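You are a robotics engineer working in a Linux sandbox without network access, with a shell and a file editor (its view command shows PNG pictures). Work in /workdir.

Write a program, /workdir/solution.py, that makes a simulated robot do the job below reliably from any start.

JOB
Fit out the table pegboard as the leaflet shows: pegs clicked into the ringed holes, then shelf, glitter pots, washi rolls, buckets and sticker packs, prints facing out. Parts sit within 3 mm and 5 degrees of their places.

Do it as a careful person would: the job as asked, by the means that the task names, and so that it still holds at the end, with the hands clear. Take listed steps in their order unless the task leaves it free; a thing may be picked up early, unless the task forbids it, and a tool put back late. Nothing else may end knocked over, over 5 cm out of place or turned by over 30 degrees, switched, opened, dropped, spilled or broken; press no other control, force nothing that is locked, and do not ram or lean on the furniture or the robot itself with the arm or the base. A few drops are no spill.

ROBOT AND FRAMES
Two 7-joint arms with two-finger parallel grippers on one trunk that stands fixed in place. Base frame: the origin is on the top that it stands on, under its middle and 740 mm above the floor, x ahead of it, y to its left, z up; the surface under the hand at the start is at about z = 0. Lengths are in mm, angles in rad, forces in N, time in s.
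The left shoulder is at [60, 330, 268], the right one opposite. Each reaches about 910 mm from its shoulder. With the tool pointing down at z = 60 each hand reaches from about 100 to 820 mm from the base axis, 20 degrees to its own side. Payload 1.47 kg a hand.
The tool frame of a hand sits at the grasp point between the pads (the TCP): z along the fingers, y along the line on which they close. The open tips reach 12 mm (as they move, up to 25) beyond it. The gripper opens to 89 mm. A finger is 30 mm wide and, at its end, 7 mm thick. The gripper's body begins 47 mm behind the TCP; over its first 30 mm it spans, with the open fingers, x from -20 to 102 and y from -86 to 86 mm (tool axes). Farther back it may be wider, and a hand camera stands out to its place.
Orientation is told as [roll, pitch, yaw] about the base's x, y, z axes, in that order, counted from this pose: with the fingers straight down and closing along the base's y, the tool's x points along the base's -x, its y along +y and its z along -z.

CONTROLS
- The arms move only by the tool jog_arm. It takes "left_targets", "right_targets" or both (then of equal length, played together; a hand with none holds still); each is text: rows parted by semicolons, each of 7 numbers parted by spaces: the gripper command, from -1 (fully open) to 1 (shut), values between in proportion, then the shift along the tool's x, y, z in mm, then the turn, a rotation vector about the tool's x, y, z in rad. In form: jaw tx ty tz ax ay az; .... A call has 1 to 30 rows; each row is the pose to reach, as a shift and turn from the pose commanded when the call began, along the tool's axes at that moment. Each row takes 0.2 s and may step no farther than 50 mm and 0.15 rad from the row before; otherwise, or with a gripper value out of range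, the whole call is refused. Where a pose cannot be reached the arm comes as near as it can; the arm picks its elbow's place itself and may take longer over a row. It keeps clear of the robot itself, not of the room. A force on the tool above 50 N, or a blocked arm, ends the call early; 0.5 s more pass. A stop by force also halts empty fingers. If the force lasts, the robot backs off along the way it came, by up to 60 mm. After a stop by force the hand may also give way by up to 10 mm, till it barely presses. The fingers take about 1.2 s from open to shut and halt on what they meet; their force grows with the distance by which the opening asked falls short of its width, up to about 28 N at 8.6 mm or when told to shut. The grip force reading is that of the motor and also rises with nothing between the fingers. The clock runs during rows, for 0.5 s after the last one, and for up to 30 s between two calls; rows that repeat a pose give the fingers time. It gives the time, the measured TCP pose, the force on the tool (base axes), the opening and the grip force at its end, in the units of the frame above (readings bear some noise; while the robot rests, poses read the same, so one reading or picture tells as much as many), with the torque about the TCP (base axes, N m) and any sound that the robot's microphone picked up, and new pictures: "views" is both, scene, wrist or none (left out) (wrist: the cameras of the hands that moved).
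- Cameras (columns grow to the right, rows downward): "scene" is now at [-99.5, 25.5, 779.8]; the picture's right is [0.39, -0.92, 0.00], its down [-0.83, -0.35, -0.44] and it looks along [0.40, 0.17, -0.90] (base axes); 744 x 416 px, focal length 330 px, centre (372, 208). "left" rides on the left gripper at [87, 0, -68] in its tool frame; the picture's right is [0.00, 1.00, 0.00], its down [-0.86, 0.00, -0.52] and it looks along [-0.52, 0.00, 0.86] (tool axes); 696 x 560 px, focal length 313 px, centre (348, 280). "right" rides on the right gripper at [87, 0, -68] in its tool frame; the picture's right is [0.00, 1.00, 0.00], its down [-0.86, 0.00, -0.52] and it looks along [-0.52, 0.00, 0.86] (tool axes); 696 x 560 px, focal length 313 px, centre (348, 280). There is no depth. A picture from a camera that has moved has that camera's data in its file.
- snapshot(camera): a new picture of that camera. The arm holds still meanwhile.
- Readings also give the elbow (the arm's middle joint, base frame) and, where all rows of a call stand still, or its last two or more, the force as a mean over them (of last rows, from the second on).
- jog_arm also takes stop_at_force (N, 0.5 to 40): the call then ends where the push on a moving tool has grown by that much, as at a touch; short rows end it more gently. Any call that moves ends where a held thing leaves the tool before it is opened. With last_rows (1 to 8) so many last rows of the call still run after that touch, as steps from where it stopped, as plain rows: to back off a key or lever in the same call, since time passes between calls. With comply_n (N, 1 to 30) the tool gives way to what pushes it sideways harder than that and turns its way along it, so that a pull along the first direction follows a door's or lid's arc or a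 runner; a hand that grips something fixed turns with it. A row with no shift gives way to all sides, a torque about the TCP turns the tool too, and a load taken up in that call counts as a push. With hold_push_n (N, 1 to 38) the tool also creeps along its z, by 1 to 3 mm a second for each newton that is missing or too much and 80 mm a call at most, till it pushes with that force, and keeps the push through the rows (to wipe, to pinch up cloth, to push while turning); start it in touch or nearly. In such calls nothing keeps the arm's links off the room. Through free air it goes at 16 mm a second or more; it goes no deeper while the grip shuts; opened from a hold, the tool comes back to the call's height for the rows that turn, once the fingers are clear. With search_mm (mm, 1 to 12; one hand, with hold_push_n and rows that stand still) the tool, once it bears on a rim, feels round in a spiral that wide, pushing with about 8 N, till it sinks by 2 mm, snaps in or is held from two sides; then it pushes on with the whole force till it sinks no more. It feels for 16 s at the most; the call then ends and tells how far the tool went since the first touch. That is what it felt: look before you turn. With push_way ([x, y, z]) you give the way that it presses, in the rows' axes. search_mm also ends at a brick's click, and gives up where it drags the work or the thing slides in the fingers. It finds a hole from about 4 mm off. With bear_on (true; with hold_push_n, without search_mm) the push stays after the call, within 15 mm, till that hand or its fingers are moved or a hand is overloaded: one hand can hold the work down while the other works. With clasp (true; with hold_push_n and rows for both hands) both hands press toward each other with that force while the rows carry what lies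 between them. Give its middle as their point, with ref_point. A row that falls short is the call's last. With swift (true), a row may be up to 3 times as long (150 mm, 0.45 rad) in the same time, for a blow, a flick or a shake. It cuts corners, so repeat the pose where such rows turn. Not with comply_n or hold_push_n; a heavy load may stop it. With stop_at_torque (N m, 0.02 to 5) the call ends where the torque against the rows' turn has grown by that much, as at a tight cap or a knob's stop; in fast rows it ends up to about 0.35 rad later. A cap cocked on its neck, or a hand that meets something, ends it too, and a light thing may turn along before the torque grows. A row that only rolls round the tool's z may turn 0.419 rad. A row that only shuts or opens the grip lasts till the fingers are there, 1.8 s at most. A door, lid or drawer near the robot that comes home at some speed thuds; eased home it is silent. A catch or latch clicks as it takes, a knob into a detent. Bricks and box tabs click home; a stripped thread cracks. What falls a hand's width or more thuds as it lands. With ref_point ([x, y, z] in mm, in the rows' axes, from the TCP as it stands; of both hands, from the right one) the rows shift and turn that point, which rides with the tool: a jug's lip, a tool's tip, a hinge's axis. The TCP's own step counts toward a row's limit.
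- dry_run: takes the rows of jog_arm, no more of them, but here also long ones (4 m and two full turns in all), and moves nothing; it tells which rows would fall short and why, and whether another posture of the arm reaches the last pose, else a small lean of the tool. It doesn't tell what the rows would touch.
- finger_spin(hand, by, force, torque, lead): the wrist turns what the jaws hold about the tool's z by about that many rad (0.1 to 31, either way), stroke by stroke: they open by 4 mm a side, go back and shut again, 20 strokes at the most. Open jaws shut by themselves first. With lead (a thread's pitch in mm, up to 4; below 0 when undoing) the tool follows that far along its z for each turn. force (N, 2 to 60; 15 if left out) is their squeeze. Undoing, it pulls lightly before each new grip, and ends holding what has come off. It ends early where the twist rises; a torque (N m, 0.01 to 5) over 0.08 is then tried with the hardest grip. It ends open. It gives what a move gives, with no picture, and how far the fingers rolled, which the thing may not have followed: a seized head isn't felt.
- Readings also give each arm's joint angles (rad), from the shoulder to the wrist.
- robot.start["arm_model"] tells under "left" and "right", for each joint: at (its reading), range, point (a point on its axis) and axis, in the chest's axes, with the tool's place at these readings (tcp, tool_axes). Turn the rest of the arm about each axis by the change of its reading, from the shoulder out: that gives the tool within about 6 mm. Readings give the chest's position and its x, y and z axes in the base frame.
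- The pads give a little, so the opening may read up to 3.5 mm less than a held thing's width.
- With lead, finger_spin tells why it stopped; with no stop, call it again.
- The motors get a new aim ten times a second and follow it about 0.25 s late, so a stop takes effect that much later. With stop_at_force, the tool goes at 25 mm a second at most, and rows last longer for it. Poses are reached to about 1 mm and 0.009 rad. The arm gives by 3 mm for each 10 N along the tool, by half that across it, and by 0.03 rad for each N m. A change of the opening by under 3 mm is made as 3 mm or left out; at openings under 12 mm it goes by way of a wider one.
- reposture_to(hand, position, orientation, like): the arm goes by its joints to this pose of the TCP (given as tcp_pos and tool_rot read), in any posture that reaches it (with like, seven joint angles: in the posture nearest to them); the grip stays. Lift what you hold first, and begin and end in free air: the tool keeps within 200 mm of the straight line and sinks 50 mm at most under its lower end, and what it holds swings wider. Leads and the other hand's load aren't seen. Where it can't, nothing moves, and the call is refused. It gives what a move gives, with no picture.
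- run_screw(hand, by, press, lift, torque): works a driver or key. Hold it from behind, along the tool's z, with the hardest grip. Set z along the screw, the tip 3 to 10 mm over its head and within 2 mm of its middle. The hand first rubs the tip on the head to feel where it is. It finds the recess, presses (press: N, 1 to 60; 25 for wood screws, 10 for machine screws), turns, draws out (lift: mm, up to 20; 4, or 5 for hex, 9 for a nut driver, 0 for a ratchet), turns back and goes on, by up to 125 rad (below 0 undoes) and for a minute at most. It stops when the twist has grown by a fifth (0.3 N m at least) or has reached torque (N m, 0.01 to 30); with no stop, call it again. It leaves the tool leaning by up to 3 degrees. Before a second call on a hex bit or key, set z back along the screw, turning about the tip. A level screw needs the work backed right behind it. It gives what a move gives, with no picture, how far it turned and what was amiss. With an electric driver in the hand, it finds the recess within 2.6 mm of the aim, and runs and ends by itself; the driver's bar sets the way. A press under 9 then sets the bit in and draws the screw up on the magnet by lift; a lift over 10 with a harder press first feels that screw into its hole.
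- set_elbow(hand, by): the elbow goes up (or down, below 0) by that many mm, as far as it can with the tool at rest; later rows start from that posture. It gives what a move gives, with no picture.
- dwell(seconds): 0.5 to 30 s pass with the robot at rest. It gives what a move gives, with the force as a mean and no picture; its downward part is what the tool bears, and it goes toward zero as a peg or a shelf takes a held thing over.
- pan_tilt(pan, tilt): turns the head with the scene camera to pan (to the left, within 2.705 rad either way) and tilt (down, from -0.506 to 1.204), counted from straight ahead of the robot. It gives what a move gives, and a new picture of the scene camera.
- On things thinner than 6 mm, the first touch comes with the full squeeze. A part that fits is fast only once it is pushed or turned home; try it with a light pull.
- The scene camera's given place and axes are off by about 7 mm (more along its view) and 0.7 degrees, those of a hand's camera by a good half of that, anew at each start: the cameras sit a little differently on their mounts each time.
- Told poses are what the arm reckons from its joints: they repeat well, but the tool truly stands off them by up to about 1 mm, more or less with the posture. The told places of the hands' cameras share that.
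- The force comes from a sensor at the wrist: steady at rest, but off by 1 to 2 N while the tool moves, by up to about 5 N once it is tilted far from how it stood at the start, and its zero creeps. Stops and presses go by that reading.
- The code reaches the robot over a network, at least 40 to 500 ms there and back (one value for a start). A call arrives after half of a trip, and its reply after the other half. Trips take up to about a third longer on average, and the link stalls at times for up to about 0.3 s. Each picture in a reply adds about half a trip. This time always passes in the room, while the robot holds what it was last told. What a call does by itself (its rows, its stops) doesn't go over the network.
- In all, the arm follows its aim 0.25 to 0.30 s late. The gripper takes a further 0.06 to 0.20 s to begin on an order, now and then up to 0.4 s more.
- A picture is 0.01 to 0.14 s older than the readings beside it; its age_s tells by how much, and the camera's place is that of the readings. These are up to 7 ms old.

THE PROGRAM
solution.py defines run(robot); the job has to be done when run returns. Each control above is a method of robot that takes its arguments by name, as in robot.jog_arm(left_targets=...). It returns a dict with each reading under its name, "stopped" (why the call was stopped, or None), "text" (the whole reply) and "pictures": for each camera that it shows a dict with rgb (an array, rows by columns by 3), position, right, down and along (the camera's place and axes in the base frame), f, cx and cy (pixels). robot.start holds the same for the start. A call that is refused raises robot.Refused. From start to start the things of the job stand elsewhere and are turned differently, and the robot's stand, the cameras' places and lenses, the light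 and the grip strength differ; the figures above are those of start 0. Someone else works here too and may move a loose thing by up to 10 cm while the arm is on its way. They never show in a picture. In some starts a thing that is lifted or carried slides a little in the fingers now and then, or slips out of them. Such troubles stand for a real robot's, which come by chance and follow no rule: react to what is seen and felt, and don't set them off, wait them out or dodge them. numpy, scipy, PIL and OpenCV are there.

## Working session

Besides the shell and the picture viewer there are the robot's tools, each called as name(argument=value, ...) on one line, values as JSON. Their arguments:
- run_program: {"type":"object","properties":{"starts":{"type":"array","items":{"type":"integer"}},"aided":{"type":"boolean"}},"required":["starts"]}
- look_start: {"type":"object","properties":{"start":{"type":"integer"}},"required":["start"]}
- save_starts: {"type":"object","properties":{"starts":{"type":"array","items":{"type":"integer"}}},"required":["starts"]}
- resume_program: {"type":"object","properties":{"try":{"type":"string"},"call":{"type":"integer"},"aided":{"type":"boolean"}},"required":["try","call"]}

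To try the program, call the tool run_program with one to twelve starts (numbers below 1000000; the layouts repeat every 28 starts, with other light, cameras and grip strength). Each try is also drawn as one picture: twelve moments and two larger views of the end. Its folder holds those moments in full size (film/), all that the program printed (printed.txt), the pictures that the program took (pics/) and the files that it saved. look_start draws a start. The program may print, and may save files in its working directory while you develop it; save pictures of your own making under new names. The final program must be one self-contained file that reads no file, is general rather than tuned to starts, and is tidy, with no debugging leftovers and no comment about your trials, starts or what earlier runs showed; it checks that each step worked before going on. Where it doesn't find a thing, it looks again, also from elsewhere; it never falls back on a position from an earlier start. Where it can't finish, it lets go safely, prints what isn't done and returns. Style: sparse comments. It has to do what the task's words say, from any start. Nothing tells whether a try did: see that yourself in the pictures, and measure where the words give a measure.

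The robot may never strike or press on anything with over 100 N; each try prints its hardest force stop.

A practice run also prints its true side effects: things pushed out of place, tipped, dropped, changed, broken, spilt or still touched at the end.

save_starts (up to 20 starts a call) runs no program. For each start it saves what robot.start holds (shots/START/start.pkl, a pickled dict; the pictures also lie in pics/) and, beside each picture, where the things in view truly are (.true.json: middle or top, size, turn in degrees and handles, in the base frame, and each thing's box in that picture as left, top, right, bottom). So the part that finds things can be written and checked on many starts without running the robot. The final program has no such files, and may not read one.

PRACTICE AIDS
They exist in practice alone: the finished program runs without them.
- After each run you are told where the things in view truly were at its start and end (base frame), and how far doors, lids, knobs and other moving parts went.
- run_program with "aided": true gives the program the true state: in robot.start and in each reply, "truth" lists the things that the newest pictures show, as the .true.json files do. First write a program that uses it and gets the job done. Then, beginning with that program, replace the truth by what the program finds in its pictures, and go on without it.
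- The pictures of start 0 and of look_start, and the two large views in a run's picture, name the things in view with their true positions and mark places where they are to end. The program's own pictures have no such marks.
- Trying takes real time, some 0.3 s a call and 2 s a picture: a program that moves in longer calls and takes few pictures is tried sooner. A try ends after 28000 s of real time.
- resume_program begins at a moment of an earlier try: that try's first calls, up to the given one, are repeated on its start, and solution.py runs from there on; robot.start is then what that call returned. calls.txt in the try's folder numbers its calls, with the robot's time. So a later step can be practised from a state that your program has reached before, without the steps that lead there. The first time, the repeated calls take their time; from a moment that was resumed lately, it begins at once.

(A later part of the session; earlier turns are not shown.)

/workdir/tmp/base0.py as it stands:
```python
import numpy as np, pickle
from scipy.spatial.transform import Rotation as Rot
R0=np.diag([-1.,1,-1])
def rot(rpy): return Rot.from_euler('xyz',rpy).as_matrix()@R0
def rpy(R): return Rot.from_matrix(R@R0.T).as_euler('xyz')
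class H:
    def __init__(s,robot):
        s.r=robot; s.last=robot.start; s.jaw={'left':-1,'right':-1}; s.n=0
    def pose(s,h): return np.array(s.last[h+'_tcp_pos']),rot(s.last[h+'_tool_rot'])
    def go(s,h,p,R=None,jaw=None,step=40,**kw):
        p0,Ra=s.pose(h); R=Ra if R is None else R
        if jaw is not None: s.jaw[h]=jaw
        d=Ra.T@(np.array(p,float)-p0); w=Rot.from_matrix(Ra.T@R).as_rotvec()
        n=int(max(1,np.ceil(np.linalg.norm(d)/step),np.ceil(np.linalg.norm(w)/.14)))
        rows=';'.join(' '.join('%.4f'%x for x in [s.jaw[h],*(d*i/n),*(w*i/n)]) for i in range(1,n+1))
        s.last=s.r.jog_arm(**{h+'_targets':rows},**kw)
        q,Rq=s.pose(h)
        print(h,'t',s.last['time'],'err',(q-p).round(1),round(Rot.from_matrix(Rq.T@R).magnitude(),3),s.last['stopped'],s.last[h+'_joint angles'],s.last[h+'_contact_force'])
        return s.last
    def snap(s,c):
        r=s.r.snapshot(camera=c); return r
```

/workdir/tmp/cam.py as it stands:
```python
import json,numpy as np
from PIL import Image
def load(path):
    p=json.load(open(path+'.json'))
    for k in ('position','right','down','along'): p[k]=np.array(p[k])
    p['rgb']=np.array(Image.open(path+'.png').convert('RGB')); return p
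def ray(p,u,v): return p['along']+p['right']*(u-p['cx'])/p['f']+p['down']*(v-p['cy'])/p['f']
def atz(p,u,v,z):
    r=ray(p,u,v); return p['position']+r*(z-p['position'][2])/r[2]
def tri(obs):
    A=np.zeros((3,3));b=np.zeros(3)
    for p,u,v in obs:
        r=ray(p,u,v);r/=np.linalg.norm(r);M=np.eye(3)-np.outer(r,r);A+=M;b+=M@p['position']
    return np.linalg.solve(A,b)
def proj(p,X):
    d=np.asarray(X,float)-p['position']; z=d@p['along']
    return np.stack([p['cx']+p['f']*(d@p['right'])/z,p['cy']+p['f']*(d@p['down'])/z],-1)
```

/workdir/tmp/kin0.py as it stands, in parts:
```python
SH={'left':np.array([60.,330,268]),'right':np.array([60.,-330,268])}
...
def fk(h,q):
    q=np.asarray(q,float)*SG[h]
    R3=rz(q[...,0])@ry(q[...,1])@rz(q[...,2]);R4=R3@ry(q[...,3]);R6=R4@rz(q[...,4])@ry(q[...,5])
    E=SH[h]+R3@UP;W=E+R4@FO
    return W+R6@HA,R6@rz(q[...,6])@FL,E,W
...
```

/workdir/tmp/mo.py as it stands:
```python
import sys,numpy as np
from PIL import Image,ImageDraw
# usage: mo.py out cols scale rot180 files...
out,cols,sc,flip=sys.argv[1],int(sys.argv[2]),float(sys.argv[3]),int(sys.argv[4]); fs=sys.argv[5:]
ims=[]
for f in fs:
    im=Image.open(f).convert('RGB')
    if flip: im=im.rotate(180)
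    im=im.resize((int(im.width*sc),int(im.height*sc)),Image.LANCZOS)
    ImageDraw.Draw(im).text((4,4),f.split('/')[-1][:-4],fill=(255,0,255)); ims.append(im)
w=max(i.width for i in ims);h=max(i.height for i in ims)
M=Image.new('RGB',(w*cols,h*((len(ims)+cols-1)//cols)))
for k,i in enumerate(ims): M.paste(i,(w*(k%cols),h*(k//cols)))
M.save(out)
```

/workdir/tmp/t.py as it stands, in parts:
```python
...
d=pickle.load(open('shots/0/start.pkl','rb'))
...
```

View /workdir/tmp/a.png

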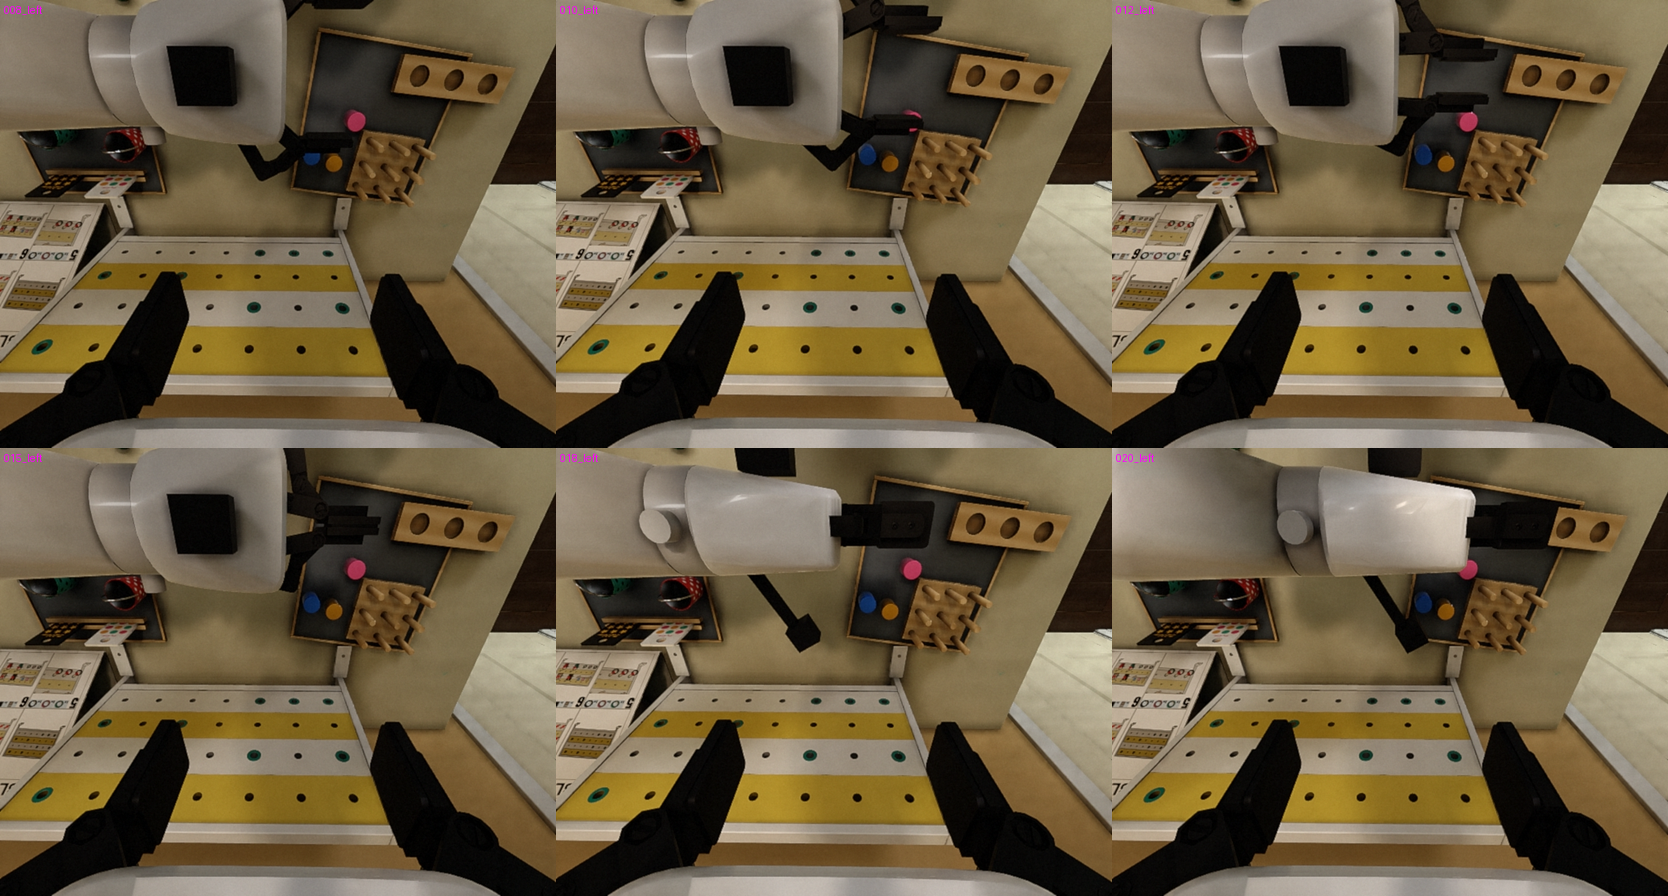

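```bash
cd /workdir; cat >> tmp/cam.py <<'E'
import cv2
def rect(p,o,a,b,ra,rb,sc=2,grid=20,gain=1.):
    A,B=np.meshgrid(np.arange(ra[0],ra[1],1/sc),np.arange(rb[0],rb[1],1/sc))
    X=np.array(o,float)+A[...,None]*np.array(a,float)+B[...,None]*np.array(b,float)
    uv=proj(p,X).astype(np.float32)-.5
    im=cv2.remap(p['rgb'],uv[...,0],uv[...,1],cv2.INTER_CUBIC)
    im=(255*(im/255.)**(1/gain)).astype(np.uint8)
    if grid:
        o2=im.copy()
        for x in range(int(np.ceil(ra[0]/grid))*grid,int(ra[1]),grid):
            u=int((x-ra[0])*sc);cv2.line(o2,(u,0),(u,im.shape[0]),(0,255,255),1)
        for y in range(int(np.ceil(rb[0]/grid))*grid,int(rb[1]),grid):
            v=int((y-rb[0])*sc);cv2.line(o2,(0,v),(im.shape[1],v),(0,255,255),1)
        im=cv2.addWeighted(im,.7,o2,.3,0)
        for x in range(int(np.ceil(ra[0]/grid))*grid,int(ra[1]),grid): cv2.putText(im,str(x),(int((x-ra[0])*sc)+1,10),0,.33,(0,255,0))
        for y in range(int(np.ceil(rb[0]/grid))*grid,int(rb[1]),grid): cv2.putText(im,str(y),(0,int((y-rb[0])*sc)-1),0,.33,(0,255,0))
    return im
E
python3 - <<'E'
import sys; sys.path.insert(0,'tmp')
from cam import *
P='runs/006_start0/pics/'
ims=[rect(load(P+n+'_left'),(260,y,280),(0,1,0),(1,0,0),(-200,40),(-100,120),2.2,20,1.6) for n,y in (('008',290),('010',290),('012',290),('015',290),('018',290),('020',340))]
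Image.fromarray(np.vstack([np.hstack(ims[:3]),np.hstack(ims[3:])])).save('tmp/a.png')
E
P=runs/006_start0/pics; python3 tmp/mo.py tmp/b.png 2 1 1 $P/038_right.png $P/042_right.png $P/046_right.png $P/051_right.png
```

```text
(no output)
```

View /workdir/tmp/a.png

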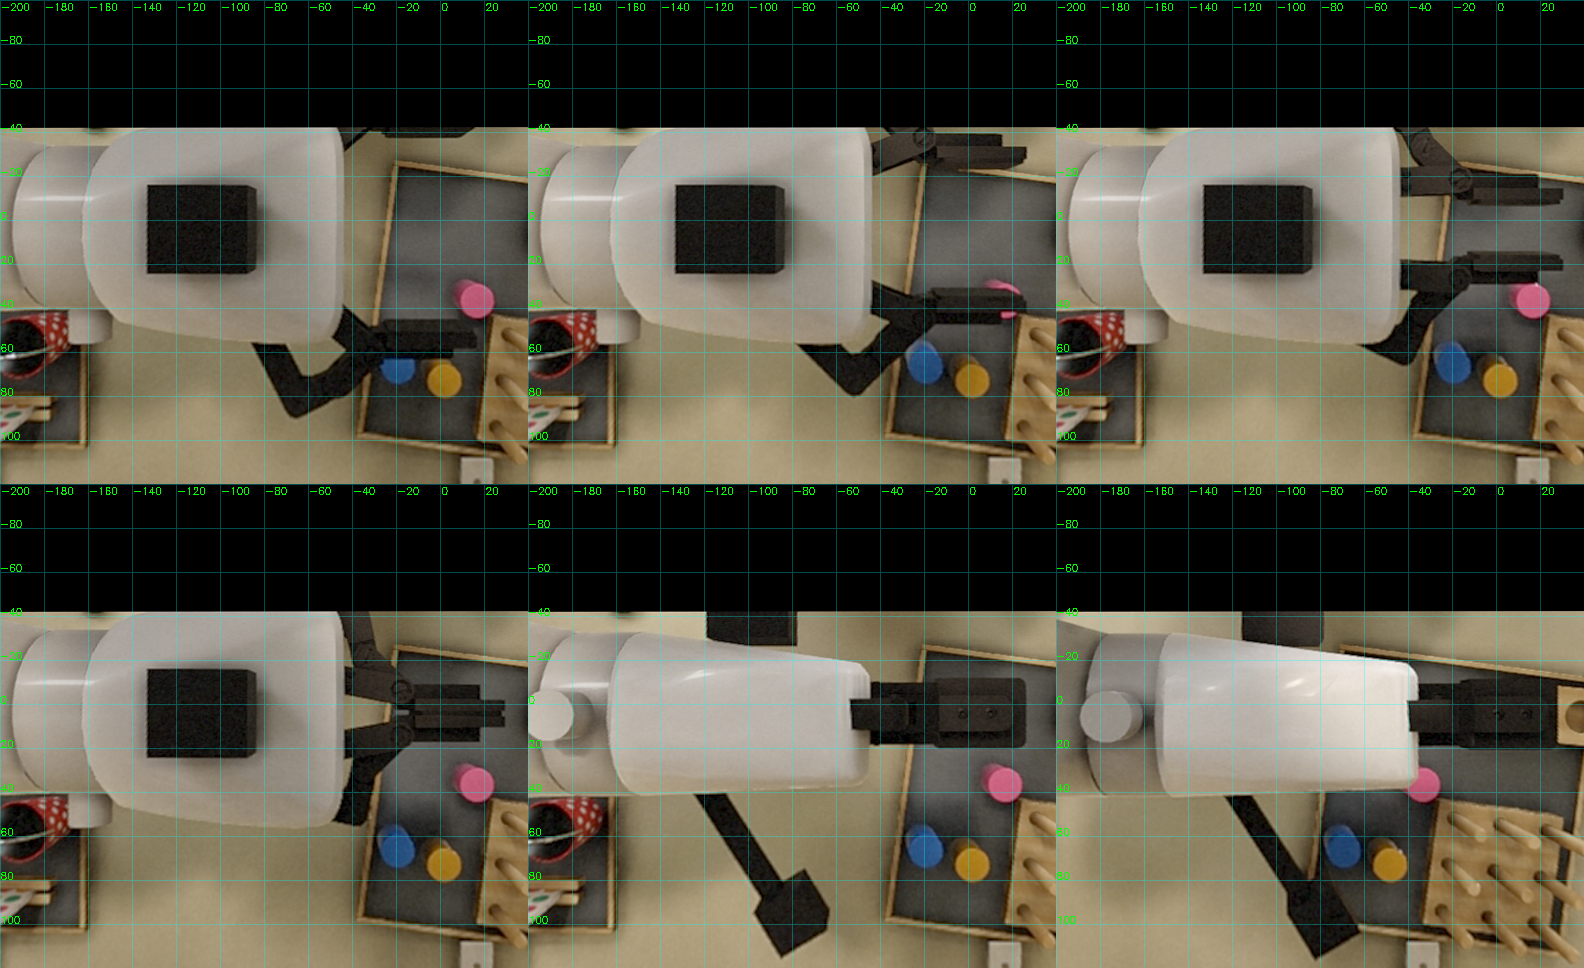

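View /workdir/tmp/b.png

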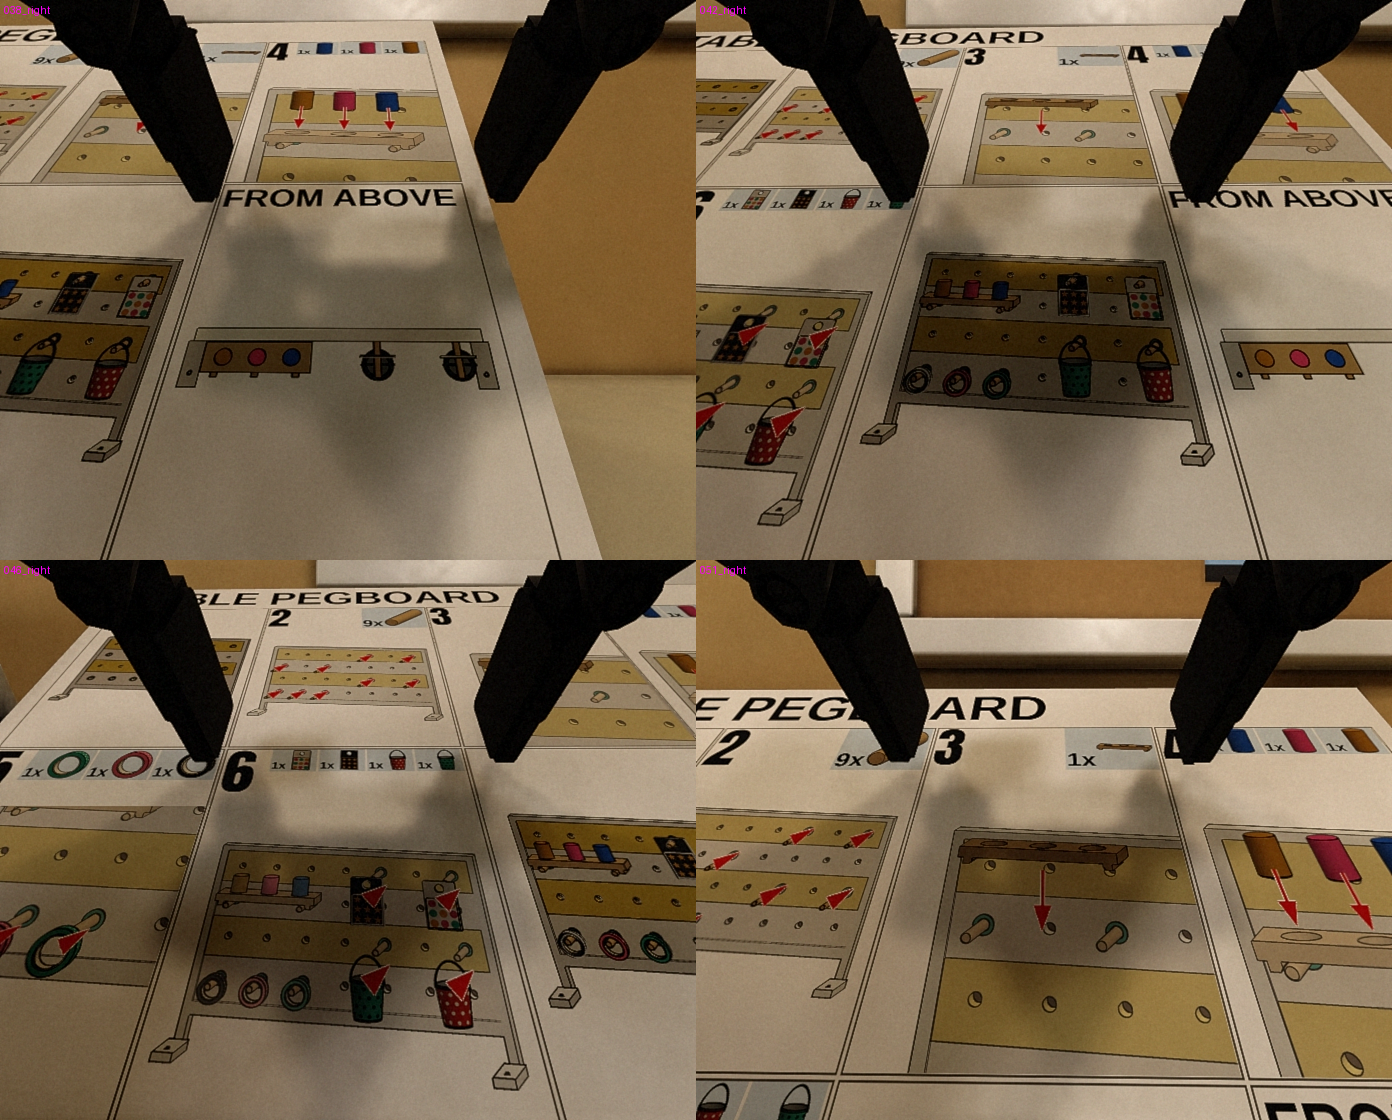

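```bash
cd /workdir; P=runs/006_start0/pics; python3 tmp/mo.py tmp/a.png 3 .75 0 $P/025_right.png $P/027_right.png $P/028_right.png $P/029_right.png $P/031_right.png $P/032_right.png
python3 - <<'E'
import sys; sys.path.insert(0,'tmp')
from cam import *
P='runs/006_start0/pics/'
ps=[load(P+n+'_right') for n in ('025','027','028','029','031','032')]+[load(P+'008_left'),load('runs/005_start0/pics/019_right')]
best=[]
for x in range(560,620,2):
    ims=[rect(p,(x,130,0),(0,-1,0),(0,0,-1),(-280,280),(-380,0),1,0).astype(float) for p in (ps[0],ps[7],ps[3])]
    g=[(i[...,1]>i[...,0]*1.4)&(i[...,1]>40) for i in ims]
    best.append(((g[0]&g[1]).sum()+(g[0]&g[2]).sum(),x))
print(best)
x=max(best)[1]
Image.fromarray(rect(ps[0],(x,130,0),(0,-1,0),(0,0,-1),(-290,290),(-400,10),2,20,1.2)).save('tmp/b.png')
E
```

```text
[(np.int64(1440), 560), (np.int64(1567), 562), (np.int64(1614), 564), (np.int64(1572), 566), (np.int64(1485), 568), (np.int64(1371), 570), (np.int64(1232), 572), (np.int64(1151), 574), (np.int64(1047), 576), (np.int64(968), 578), (np.int64(904), 580), (np.int64(870), 582), (np.int64(820), 584), (np.int64(791), 586), (np.int64(753), 588), (np.int64(718), 590), (np.int64(674), 592), (np.int64(642), 594), (np.int64(615), 596), (np.int64(576), 598), (np.int64(549), 600), (np.int64(502), 602), (np.int64(494), 604), (np.int64(458), 606), (np.int64(452), 608), (np.int64(428), 610), (np.int64(410), 612), (np.int64(393), 614), (np.int64(377), 616), (np.int64(343), 618)]
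```

View /workdir/tmp/a.png

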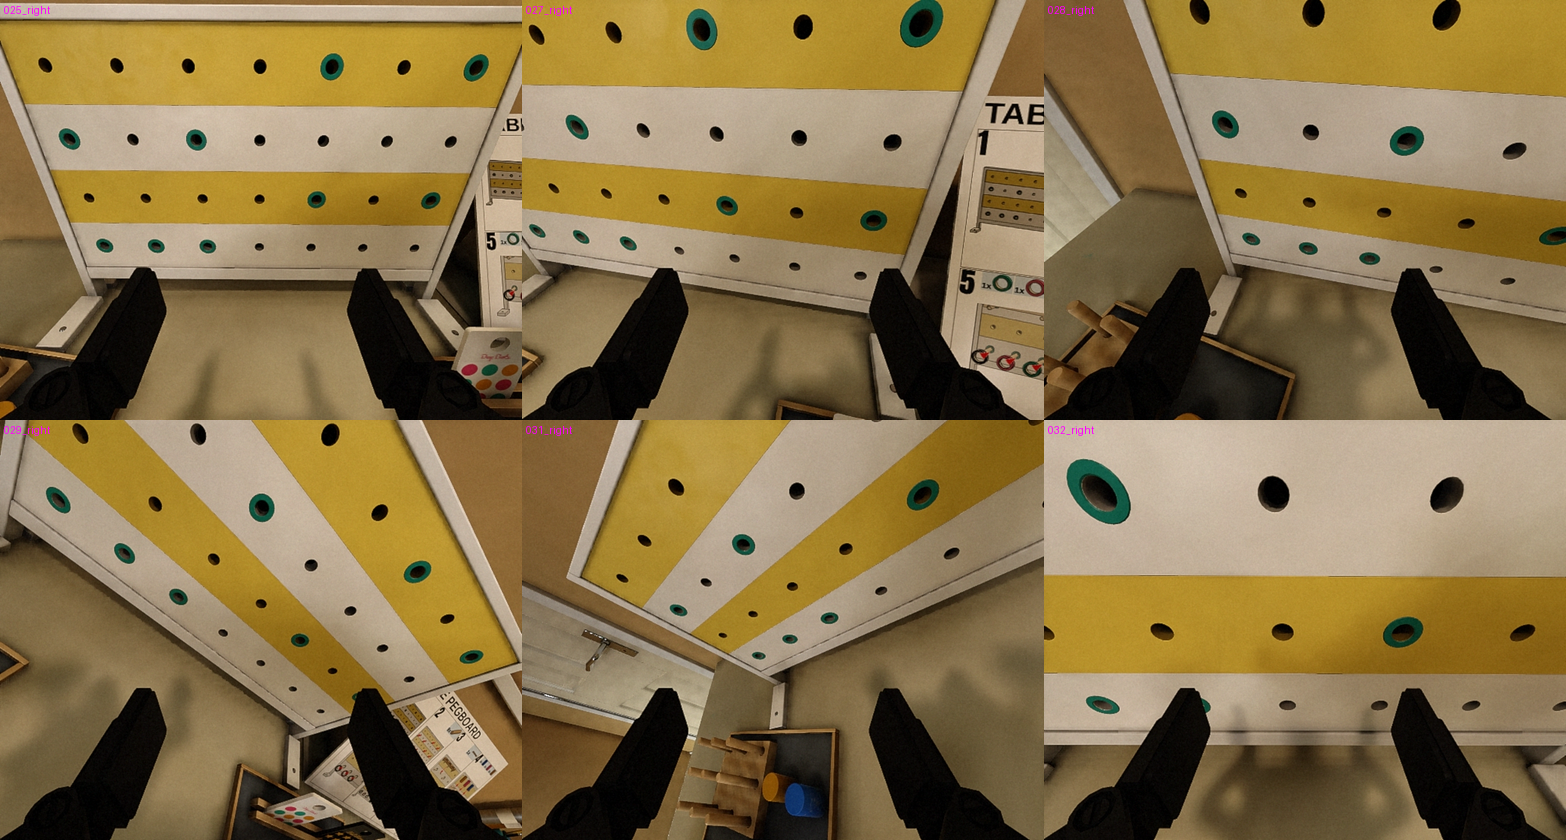

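View /workdir/tmp/b.png

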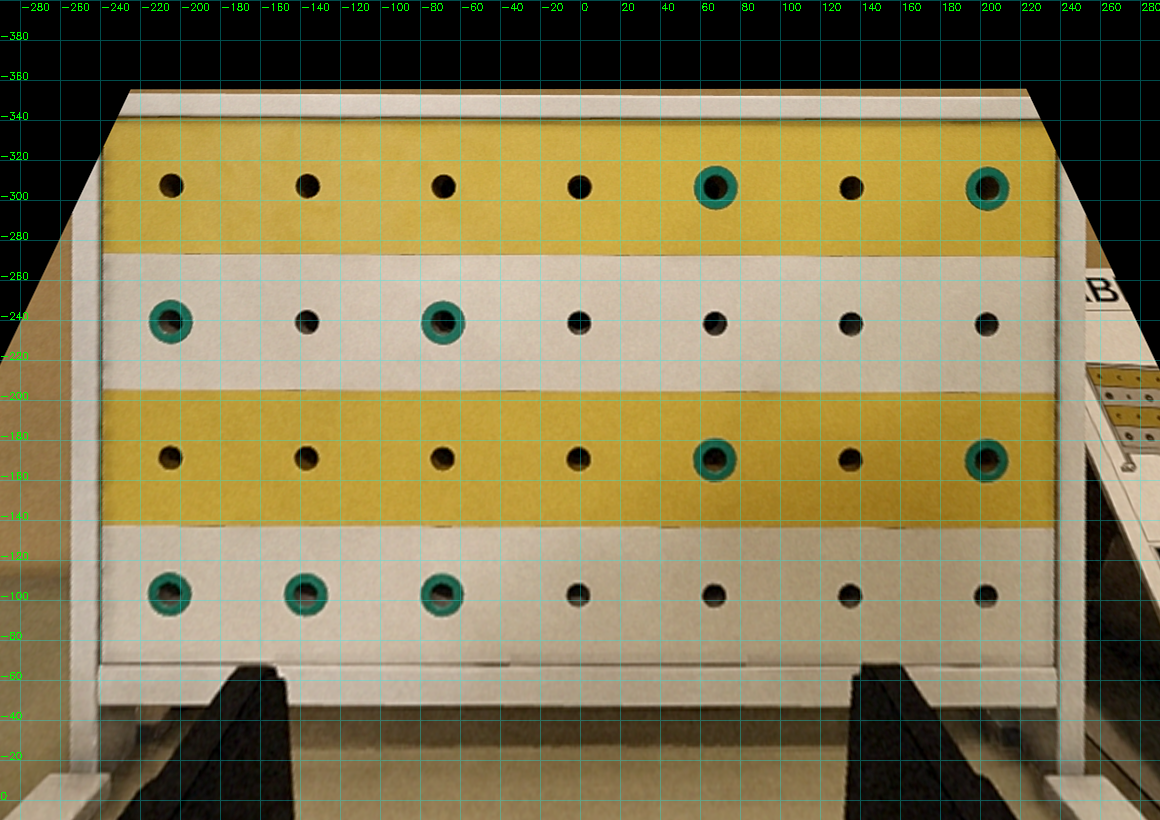

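```bash
cd /workdir; cat > tmp/ba0.py <<'E'
import sys; sys.path.insert(0,'tmp')
from cam import *
from scipy.optimize import least_squares
from scipy.spatial.transform import Rotation as Rot
from scipy.ndimage import map_coordinates
np.set_printoptions(suppress=True,precision=2,linewidth=150)
P='runs/006_start0/pics/'
ps=[load(P+n+'_right') for n in ('000','025','027','028','029','031','032')]+[load('runs/005_start0/pics/%s_right'%n) for n in ('018','019')]
RING={(0,0),(1,0),(2,0),(4,1),(6,1),(0,2),(2,2),(4,3),(6,3)}
def corr(p,d):
    A=np.stack([p['right'],p['down'],p['along']],1);q=dict(p);q['position']=p['position']+A@d[:3];A=A@Rot.from_rotvec(d[3:6]).as_matrix()
    q['right'],q['down'],q['along']=A.T
    if len(d)>6:q['f']=p['f']*(1+d[6])
    return q
def hole(b,c,r):
    ey=np.array([-np.sin(b[3]),np.cos(b[3]),0]);ez=Rot.from_rotvec(ey*b[6]).apply([0,0,1.])
    return b[:3]+ey*(3-c)*b[4]+ez*r*b[5],ey,ez
def find(p,X,ey,ez,ring,S):
    R=11. if ring else 6.2
    uv=proj(p,X)
    if (X-p['position'])@p['along']<20 or not(15<uv[0]<681 and 15<uv[1]<545): return
    im=rect(p,X,ey,ez,(-20-S,20+S),(-20-S,20+S),2,0).astype(np.float32)[...,0]
    g=np.arange(-16,16.1,.5);d=np.hypot(*np.meshgrid(g,g));T=(d>R).astype(np.float32)
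    if not ring:T=T[10:-10,10:-10]
    m=cv2.matchTemplate(im,T,cv2.TM_CCOEFF_NORMED);_,sc,_,(a,b)=cv2.minMaxLoc(m)
    if sc<.8:return
    c=(np.array([a,b])+(len(T)-1)/2)/2-20-S
    th=np.linspace(0,2*np.pi,48,endpoint=False);D=np.stack([np.cos(th),np.sin(th)],1);rr=np.arange(R-3,R+3.01,.2)
    for it in range(2):
        pts=c+D[:,None]*rr[None,:,None];u=proj(p,X+pts[...,:1]*ey+pts[...,1:]*ez)-.5
        v=map_coordinates(p['rgb'][...,0].astype(float),[u[...,1],u[...,0]],order=1)
        gr=np.clip(np.diff(v,axis=1),0,None)**2;r=(gr*(rr[1:]-.1)).sum(1)/(gr.sum(1)+1e-9)
        s=np.linalg.lstsq(np.c_[D,np.ones(48)],r,rcond=None)[0];c=c+s[:2];res=np.std(r-np.c_[D,np.ones(48)]@s)
    return proj(p,X+c[0]*ey+c[1]*ez),s[2],res
b=np.array([566,130,101,0,69,69,0.]);d=np.zeros(7)
for S in (10,6,3):
    O=[]
    for k,p in enumerate(ps):
        for c in range(7):
            for r in range(4):
                o=find(corr(p,d),*hole(b,c,r),(c,r) in RING,S)
                if o and o[2]<.35:O.append((k,c,r,*o))
    def f(x): 
        cs=[corr(p,x[7:]) for p in ps]
        return np.concatenate([proj(cs[k],hole(x[:7],c,r)[0])-uv for k,c,r,uv,_,_ in O])
    s=least_squares(f,np.r_[b,d],loss='soft_l1',f_scale=.5,x_scale='jac');b,d=s.x[:7],s.x[7:]
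    print(len(O),b,np.degrees(b[[3,6]]),d[:3],np.degrees(d[3:6]),d[6]*100,'rms',s.fun.std())
res=s.fun.reshape(-1,2);K=np.array([o[0] for o in O]);rg=np.array([(o[1],o[2]) in RING for o in O])
for k in range(len(ps)):print(k,(K==k).sum(),res[K==k].mean(0),res[K==k].std(0))
print('radii',np.median([o[4] for o,g in zip(O,rg) if g]),np.median([o[4] for o,g in zip(O,rg) if not g]),res[rg].mean(0),res[rg].std(0),res[~rg].mean(0),res[~rg].std(0))
np.save('tmp/d0.npy',d)
E
python3 tmp/ba0.py
```

```text
164 [575.65 128.46 100.74  -0.    69.88  69.88  -0.  ] [-0.07 -0.11] [ 1.22 -3.82  2.64] [ 0.1   0.22 -0.09] 0.034650667696996 rms 0.31527643465901733
167 [575.63 128.45 100.75  -0.    69.88  69.87  -0.  ] [-0.07 -0.1 ] [ 1.23 -3.82  2.62] [ 0.1   0.22 -0.09] 0.03540574783681937 rms 0.3167435547828724
167 [575.63 128.45 100.75  -0.    69.88  69.87  -0.  ] [-0.07 -0.1 ] [ 1.23 -3.82  2.62] [ 0.1   0.22 -0.09] 0.03539596954248678 rms 0.31674703733380616
0 21 [0.09 0.23] [0.14 0.14]
1 28 [ 0.23 -0.26] [0.05 0.13]
2 22 [ 0.18 -0.22] [0.12 0.15]
3 13 [0.03 0.17] [0.17 0.15]
4 21 [-0.33 -0.08] [0.15 0.12]
5 17 [-0.11  0.61] [0.32 0.42]
6 11 [-0.08  0.18] [0.16 0.2 ]
7 11 [0.37 0.18] [0.21 0.08]
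8 23 [-0.42 -0.22] [0.13 0.11]
radii 11.166846991827066 6.124383068827539 [-0.04 -0.03] [0.31 0.3 ] [-0.01  0.04] [0.3  0.34]
```

```bash
cd /workdir; python3 - <<'E'
import sys; sys.path.insert(0,'tmp')
from cam import *
from scipy.spatial.transform import Rotation as Rot
from scipy.optimize import minimize
d=np.load('tmp/d0.npy')
def corr(p):
    A=np.stack([p['right'],p['down'],p['along']],1);q=dict(p);q['position']=p['position']+A@d[:3];A=A@Rot.from_rotvec(d[3:6]).as_matrix()
    q['right'],q['down'],q['along']=A.T;return q
P='runs/006_start0/pics/'
a,b,c=[corr(load(P+n+'_right')) for n in ('038','042','046')]
def pl(x):
    up=np.array([np.sin(x[1]),0,np.cos(x[1])]);rt=np.array([np.sin(x[2]),-np.cos(x[2]),0]);up=up-rt*(up@rt);return np.array([x[0],-474,70]),rt,-up/np.linalg.norm(up)
def hp(im):
    g=im.astype(np.float32).mean(2);return g-cv2.GaussianBlur(g,(0,0),6)
def cost(x):
    o,r,dn=pl(x);t=0
    for p,q,ra in ((a,b,(-35,35)),(b,c,(-135,-65))):
        A,B=[cv2.GaussianBlur(hp(rect(k,o,r,dn,ra,(-35,30),3,0)),(0,0),1.5) for k in (p,q)]
        t-=(A*B).sum()/np.sqrt((A*A).sum()*(B*B).sum())
    return t
x0=min(([x,t,0] for x in range(530,556) for t in (.49,.52)),key=cost)
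s=minimize(cost,x0,method='Nelder-Mead',options=dict(initial_simplex=np.array(x0)+np.vstack([np.zeros(3),np.diag([1,.02,.02])])));print(s.x,s.fun)
o,r,dn=pl(s.x)
i1=rect(a,o,r,dn,(0,104),(-12,22),14,0,1.5);i2=rect(b,o,r,dn,(-102,2),(-38,38),14,0,1.9)
Image.fromarray(np.vstack([i1,i2])).save('tmp/a.png')
E
```

```text
[ 5.43681973e+02  5.24658553e-01 -1.70457362e-02] -1.7815237045288086
```

View /workdir/tmp/a.png

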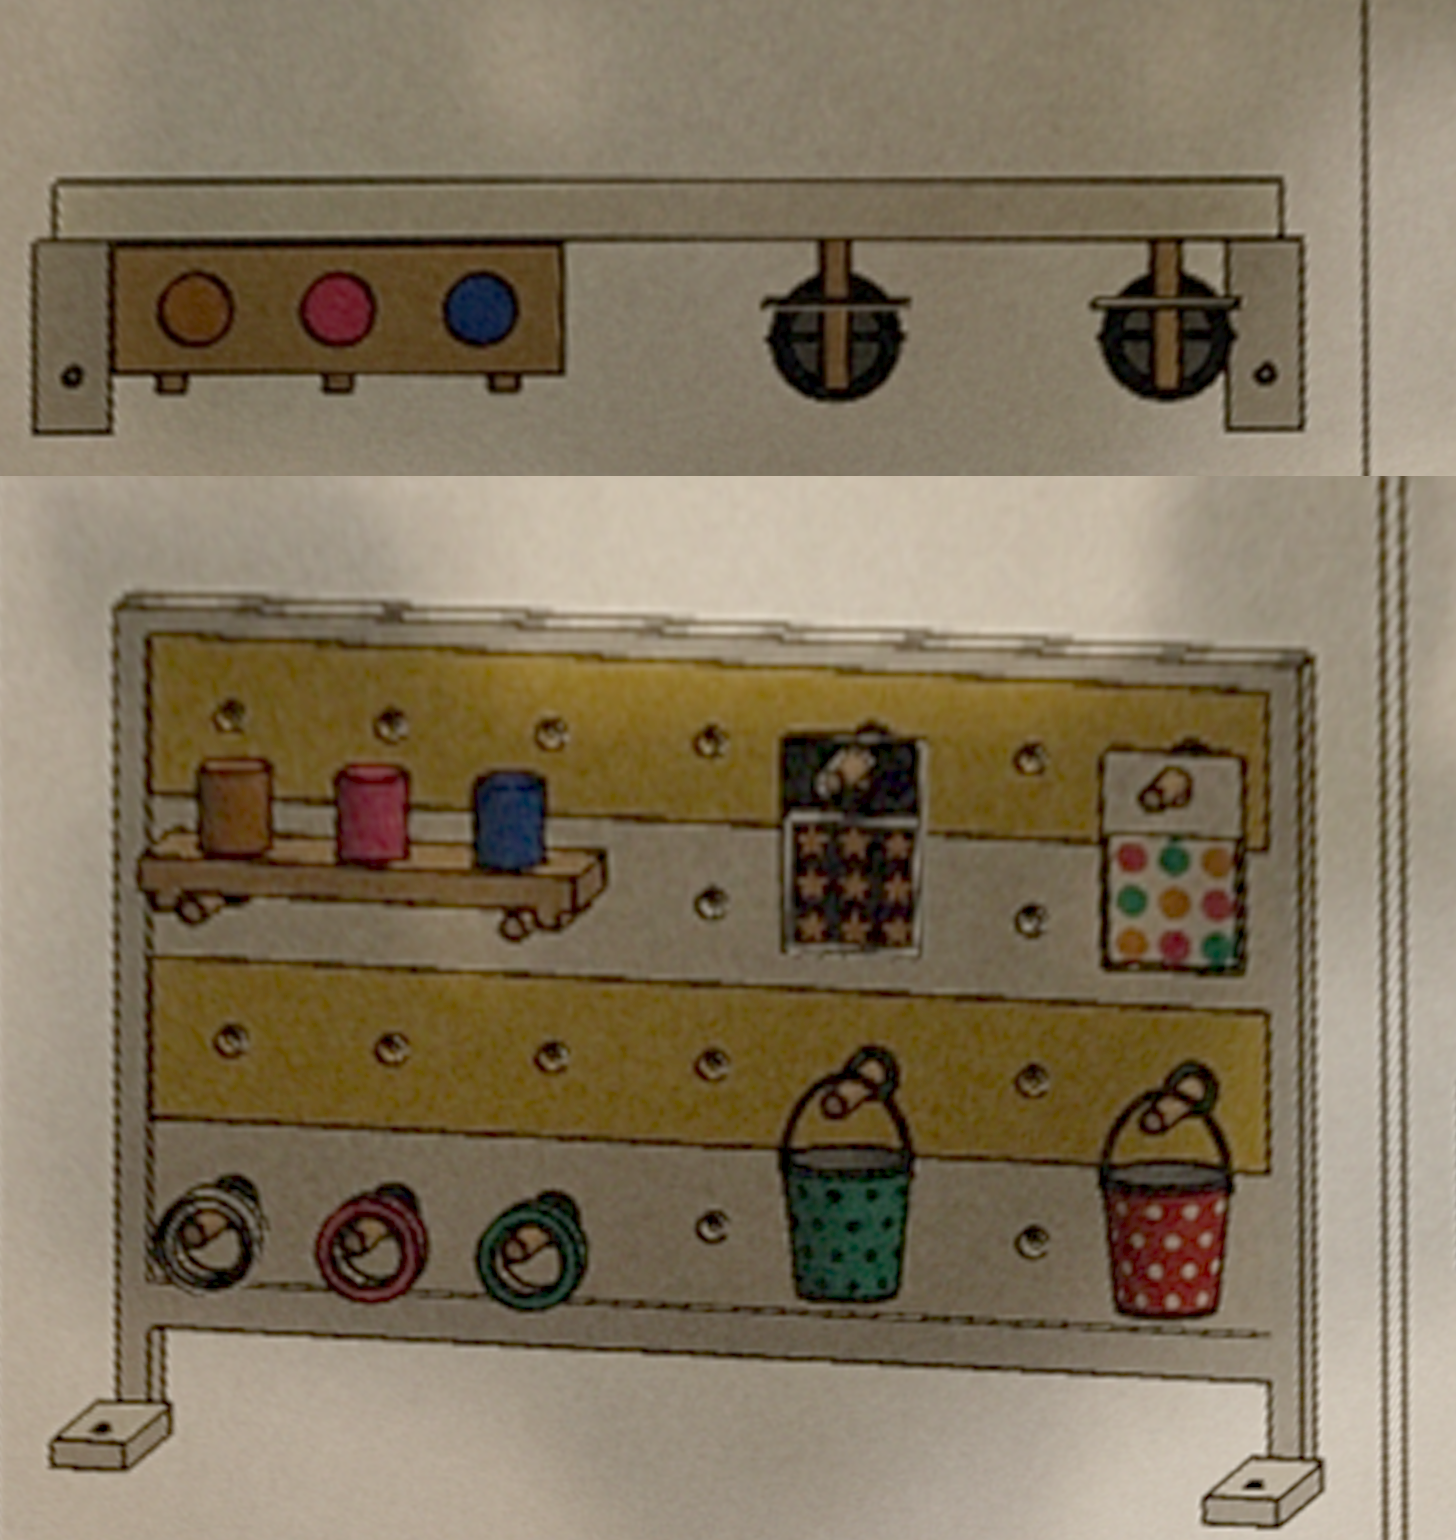

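```bash
cd /workdir
cat tmp/base0.py tmp/kin0.py > tmp/t.py; cat >> tmp/t.py <<'E'
import re
np.set_printoptions(suppress=True,precision=2,linewidth=170)
def swivel(h,q):
    p,R,E,W=fk(h,q);a=W-SH[h];a/=np.linalg.norm(a,axis=-1,keepdims=True);u=np.array([0,0,1.])-a*a[...,2:];u/=np.linalg.norm(u,axis=-1,keepdims=True);e=E-SH[h]
    return np.degrees(np.arctan2((e*np.cross(a,u)).sum(-1),(e*u).sum(-1)))
for f in ('runs/005_start0/printed.txt','runs/006_start0/printed.txt'):
  for l in open(f):
    m=re.match(r'(left|right) t \S+ err \[.*?\] \S+ \S+ (\[.*?\])',l); tag=''
    if not m: m=re.match(r'repost (left|right) .*?-> \[.*?\] (\[.*?\])',l); tag='REPOST'
    if m:
        h=m[1];q=np.array(eval(m[2]));p,R,E,W=fk(h,q);print(h[0],p.round(),R[:,2],q,'E',E.round(),'W',W.round(),'sw',swivel(h,q).round(),tag)
E
python3 tmp/t.py
```

```text
r [ 401. -290.  201.] [ 0.56  0.   -0.83] [ 0.38 -0.84 -0.36  2.99 -0.75  0.44 -2.48] E [-104. -416.  501.] W [ 212. -337.  371.] sw 18.0 
r [ 399. -420.  200.] [ 0.57 -0.   -0.82] [ 0.36 -0.99 -0.87  2.92 -0.98  0.55 -2.84] E [-138. -447.  457.] W [ 200. -443.  363.] sw 46.0 
r [ 399. -550.  200.] [ 0.56  0.   -0.83] [ 0.52 -1.21 -1.24  2.66 -1.16  0.8  -3.06] E [-149. -506.  386.] W [ 197. -556.  361.] sw 70.0 
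r [ 476. -579.  140.] [ 0.64  0.   -0.77] [ 0.87 -1.14 -1.63  2.46 -1.5   0.52 -2.89] E [ -72. -568.  388.] W [ 261. -599.  282.] sw 65.0 
r [ 475. -469.  141.] [ 0.65 -0.   -0.76] [ 0.91 -1.06 -1.53  2.65 -1.76  0.52 -2.43] E [ -55. -563.  414.] W [ 271. -518.  292.] sw 61.0 
r [ 476. -360.  140.] [ 0.65 -0.   -0.76] [ 1.1  -1.02 -1.4   2.75 -1.9   0.67 -2.01] E [  -6. -572.  428.] W [ 291. -429.  307.] sw 58.0 
r [ 475. -260.  140.] [ 0.65 -0.   -0.76] [ 1.42 -0.94 -1.32  2.75 -1.9   0.84 -1.66] E [  76. -564.  452.] W [ 310. -334.  324.] sw 53.0 
r [ 511. -580.  249.] [ 0.64  0.01 -0.77] [ 0.95 -1.22 -1.32  2.31 -1.28  0.82 -2.94] E [ -55. -581.  380.] W [ 296. -598.  390.] sw 75.0 
r [ 508. -470.  250.] [ 0.64 -0.   -0.76] [ 0.96 -1.13 -1.21  2.5  -1.37  0.78 -2.62] E [ -46. -570.  409.] W [ 299. -508.  397.] sw 67.0 
r [ 508. -360.  250.] [ 0.64 -0.   -0.76] [ 1.08 -1.   -1.08  2.59 -1.41  0.78 -2.27] E [  -8. -557.  447.] W [ 311. -418.  407.] sw 57.0 
r [ 507. -260.  250.] [ 0.64 -0.   -0.76] [ 1.26 -0.81 -0.99  2.57 -1.4   0.78 -1.98] E [  44. -527.  491.] W [ 325. -329.  420.] sw 44.0 
r [ 350. -261.  300.] [ 0.01 -0.   -1.  ] [ 1.32 -0.94 -0.7   2.35 -0.55  1.59 -2.31] E [  39. -544.  474.] W [ 298. -317.  547.] sw 53.0 
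r [ 330. -109.  170.] [ 0.    0.01 -1.  ] [ 1.63 -0.54 -0.89  2.53 -0.48  1.02 -2.06] E [ 108. -450.  536.] W [ 294. -177.  417.] sw 27.0 
r [ 301. -110.  171.] [ 0.48 -0.   -0.88] [ 1.38 -0.69 -0.43  2.85 -0.95  0.89 -1.53] E [  53. -481.  525.] W [ 186. -185.  389.] sw 18.0 
r [300.  98. 200.] [ 0.78  0.   -0.62] [ 1.51  0.04 -0.13  2.27 -1.13  1.   -1.02] E [  71. -266.  559.] W [131.  33. 384.] sw -0.0 
r [ 300. -199.  350.] [-0.  0. -1.] [ 1.45 -0.89 -0.55  2.25 -0.42  1.69 -2.12] E [  63. -532.  486.] W [ 262. -265.  597.] sw 49.0 
l [340. 450. 200.] [-0. -0. -1.] [-0.93 -0.62  0.47  2.62  0.3   1.11  2.48] E [  0. 210. 534.] W [281. 403. 447.] sw 19.0 
l [260. 501. 150.] [-0.19  0.   -0.98] [-1.05 -0.55  0.43  2.72  0.1   1.08  2.39] E [ 24. 223. 543.] W [253. 448. 402.] sw 15.0 
r [ 300. -150.  400.] [ 0. -0. -1.] [ 0.8  -0.57 -0.1   2.06 -0.05  1.65 -2.44] E [ -16. -415.  543.] W [ 242. -199.  647.] sw 6.0 
r [260.  -1. 300.] [0. 1. 0.] [ 0.73 -0.65 -0.2   2.96  1.91  1.09  0.7 ] E [ -35. -428.  533.] W [ 210. -247.  358.] sw 8.0 REPOST
l [347. 239. 440.] [-0.  0. -1.] [-0.94 -0.79  0.64  1.86  0.47  1.92  2.86] E [-21. 167. 504.] W [275. 218. 687.] sw 58.0 
r [259. 291. 279.] [-0.  1.  0.] [0.99 0.23 0.16 2.14 2.57 0.87 0.35] E [ 117. -227.  541.] W [233.  44. 350.] sw 2.0 
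r [260. 289. 279.] [-0.  1. -0.] [ 1.09  0.23  0.04  2.15  2.56  0.88 -1.19] E [ 111. -225.  542.] W [233.  42. 350.] sw 1.0 
r [260. 341. 280.] [-0.01  1.    0.  ] [ 1.18  0.36  0.    1.95  2.59  0.82 -1.18] E [ 118. -189.  524.] W [232.  94. 350.] sw 0.0 
r [259.  -0. 300.] [-0.  1. -0.] [ 0.83 -0.67 -0.29  2.95  1.89  1.03 -0.88] E [ -24. -445.  530.] W [ 211. -247.  359.] sw 12.0 
l [255. 387. 515.] [ 0.01 -0.   -1.  ] [-0.91 -0.71  0.24  1.73  0.19  2.1   2.51] E [-24. 202. 523.] W [192. 343. 762.] sw 37.0 
r [330.   0. 300.] [ 0.99 -0.   -0.1 ] [-0.06 -1.2   1.28  2.69 -0.67  0.4   1.88] E [-204. -264.  389.] W [ 86. -71. 348.] sw -69.0 REPOST
r [381. 130. 200.] [0.99 0.01 0.1 ] [ 0.62  0.72  0.88  2.15 -2.1   2.    2.49] E [ 214. -169.  465.] W [129.  82. 235.] sw 31.0 
r [449. -19. 200.] [ 0.98  0.19 -0.  ] [ 0.05  0.14  0.95  2.66 -2.32  1.37  2.77] E [ 128. -284.  554.] W [212. -93. 271.] sw 6.0 
r [449. 251. 218.] [ 0.96  0.2  -0.19] [ 0.53  0.79  0.92  1.77 -2.17  1.45  2.15] E [ 238. -178.  451.] W [232. 142. 306.] sw 35.0 
r [400. 149. 221.] [ 0.98 -0.   -0.2 ] [ 0.51  0.55  0.94  2.05 -1.87  1.61  1.53] E [ 195. -205.  502.] W [168.  94. 321.] sw 25.0 
r [399. 151. 222.] [ 0.94  0.28 -0.19] [ 0.03  0.68  1.34  2.29 -2.25  1.53  3.05] E [ 251. -273.  489.] W [193.  27. 315.] sw 38.0 
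r [521. 119. 159.] [ 1.  -0.  -0.1] [ 0.32  0.81  0.88  2.   -2.28  1.63  2.37] E [ 271. -217.  445.] W [280.  66. 237.] sw 34.0 
r [331.  -1. 300.] [ 0.99  0.   -0.1 ] [-0.59  0.48  2.16  2.61 -1.75  1.81  2.32] E [ 175. -355.  541.] W [ 90. -58. 376.] sw 24.0 
r [ 400. -424.  300.] [ 0.88 -0.   -0.48] [ 0.31 -0.95 -0.4   2.7   2.4  -0.33  0.45] E [-133. -414.  478.] W [ 217. -390.  479.] sw 31.0 REPOST
r [ 519. -525.  141.] [ 0.88  0.   -0.48] [ 0.32  0.05 -0.84  2.52  2.25  0.63  0.55] E [ 118. -352.  559.] W [ 334. -486.  317.] sw -2.0 
r [ 543. -525.  127.] [ 0.87  0.   -0.49] [ 0.32  0.18 -0.82  2.46  2.3   0.68  0.58] E [ 155. -339.  550.] W [ 359. -483.  304.] sw -7.0 
r [ 520. -525.  141.] [ 0.88  0.   -0.48] [ 0.32  0.05 -0.84  2.52  2.25  0.63  0.55] E [ 118. -352.  559.] W [ 335. -487.  317.] sw -2.0 
r [ 521. -425.  141.] [ 0.87 -0.   -0.49] [ 0.42 -0.08 -0.68  2.6   2.7   0.47  0.23] E [  88. -354.  563.] W [ 341. -407.  326.] sw 3.0 
r [ 543. -424.  128.] [ 0.88  0.   -0.48] [ 0.43  0.04 -0.67  2.55  2.7   0.55  0.29] E [ 123. -337.  559.] W [ 362. -402.  310.] sw -2.0 
r [ 520. -424.  141.] [ 0.87 -0.   -0.49] [ 0.42 -0.09 -0.68  2.61  2.7   0.47  0.22] E [  87. -354.  563.] W [ 340. -407.  326.] sw 3.0 
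r [ 520. -323.  140.] [ 0.88 -0.   -0.48] [-1.27 -0.49  1.42  2.66  2.88  0.52  0.71] E [  71. -190.  530.] W [ 331. -274.  310.] sw -28.0 
r [ 544. -322.  128.] [ 0.87 -0.   -0.48] [-1.5  -0.47  1.62  2.58  2.91  0.54  0.68] E [ 103. -190.  527.] W [ 357. -275.  300.] sw -27.0 
r [ 520. -324.  141.] [ 0.87 -0.   -0.49] [-1.27 -0.48  1.41  2.66  2.88  0.51  0.7 ] E [  72. -194.  532.] W [ 333. -275.  312.] sw -27.0 
r [ 539. -322.  219.] [ 0.87 -0.   -0.49] [-0.98 -0.46  1.09  2.54  2.63  0.28  0.88] E [  38. -215.  542.] W [ 347. -263.  381.] sw -25.0 
r [ 560. -241.  202.] [ 0.87 -0.   -0.49] [-1.2  -0.62  1.5   2.4   2.78  0.22  1.01] E [  48. -156.  509.] W [ 364. -176.  357.] sw -37.0 
r [ 596. -422.  229.] [ 0.87 -0.   -0.49] [-1.51 -0.23  1.34  2.35  2.33  0.36  0.89] E [ 107. -271.  556.] W [ 403. -362.  390.] sw -14.0 
r [ 596. -524.  230.] [ 0.87 -0.   -0.49] [-1.64  0.12  1.29  2.24  2.08  0.28  0.78] E [ 107. -381.  557.] W [ 407. -471.  397.] sw 7.0 
```

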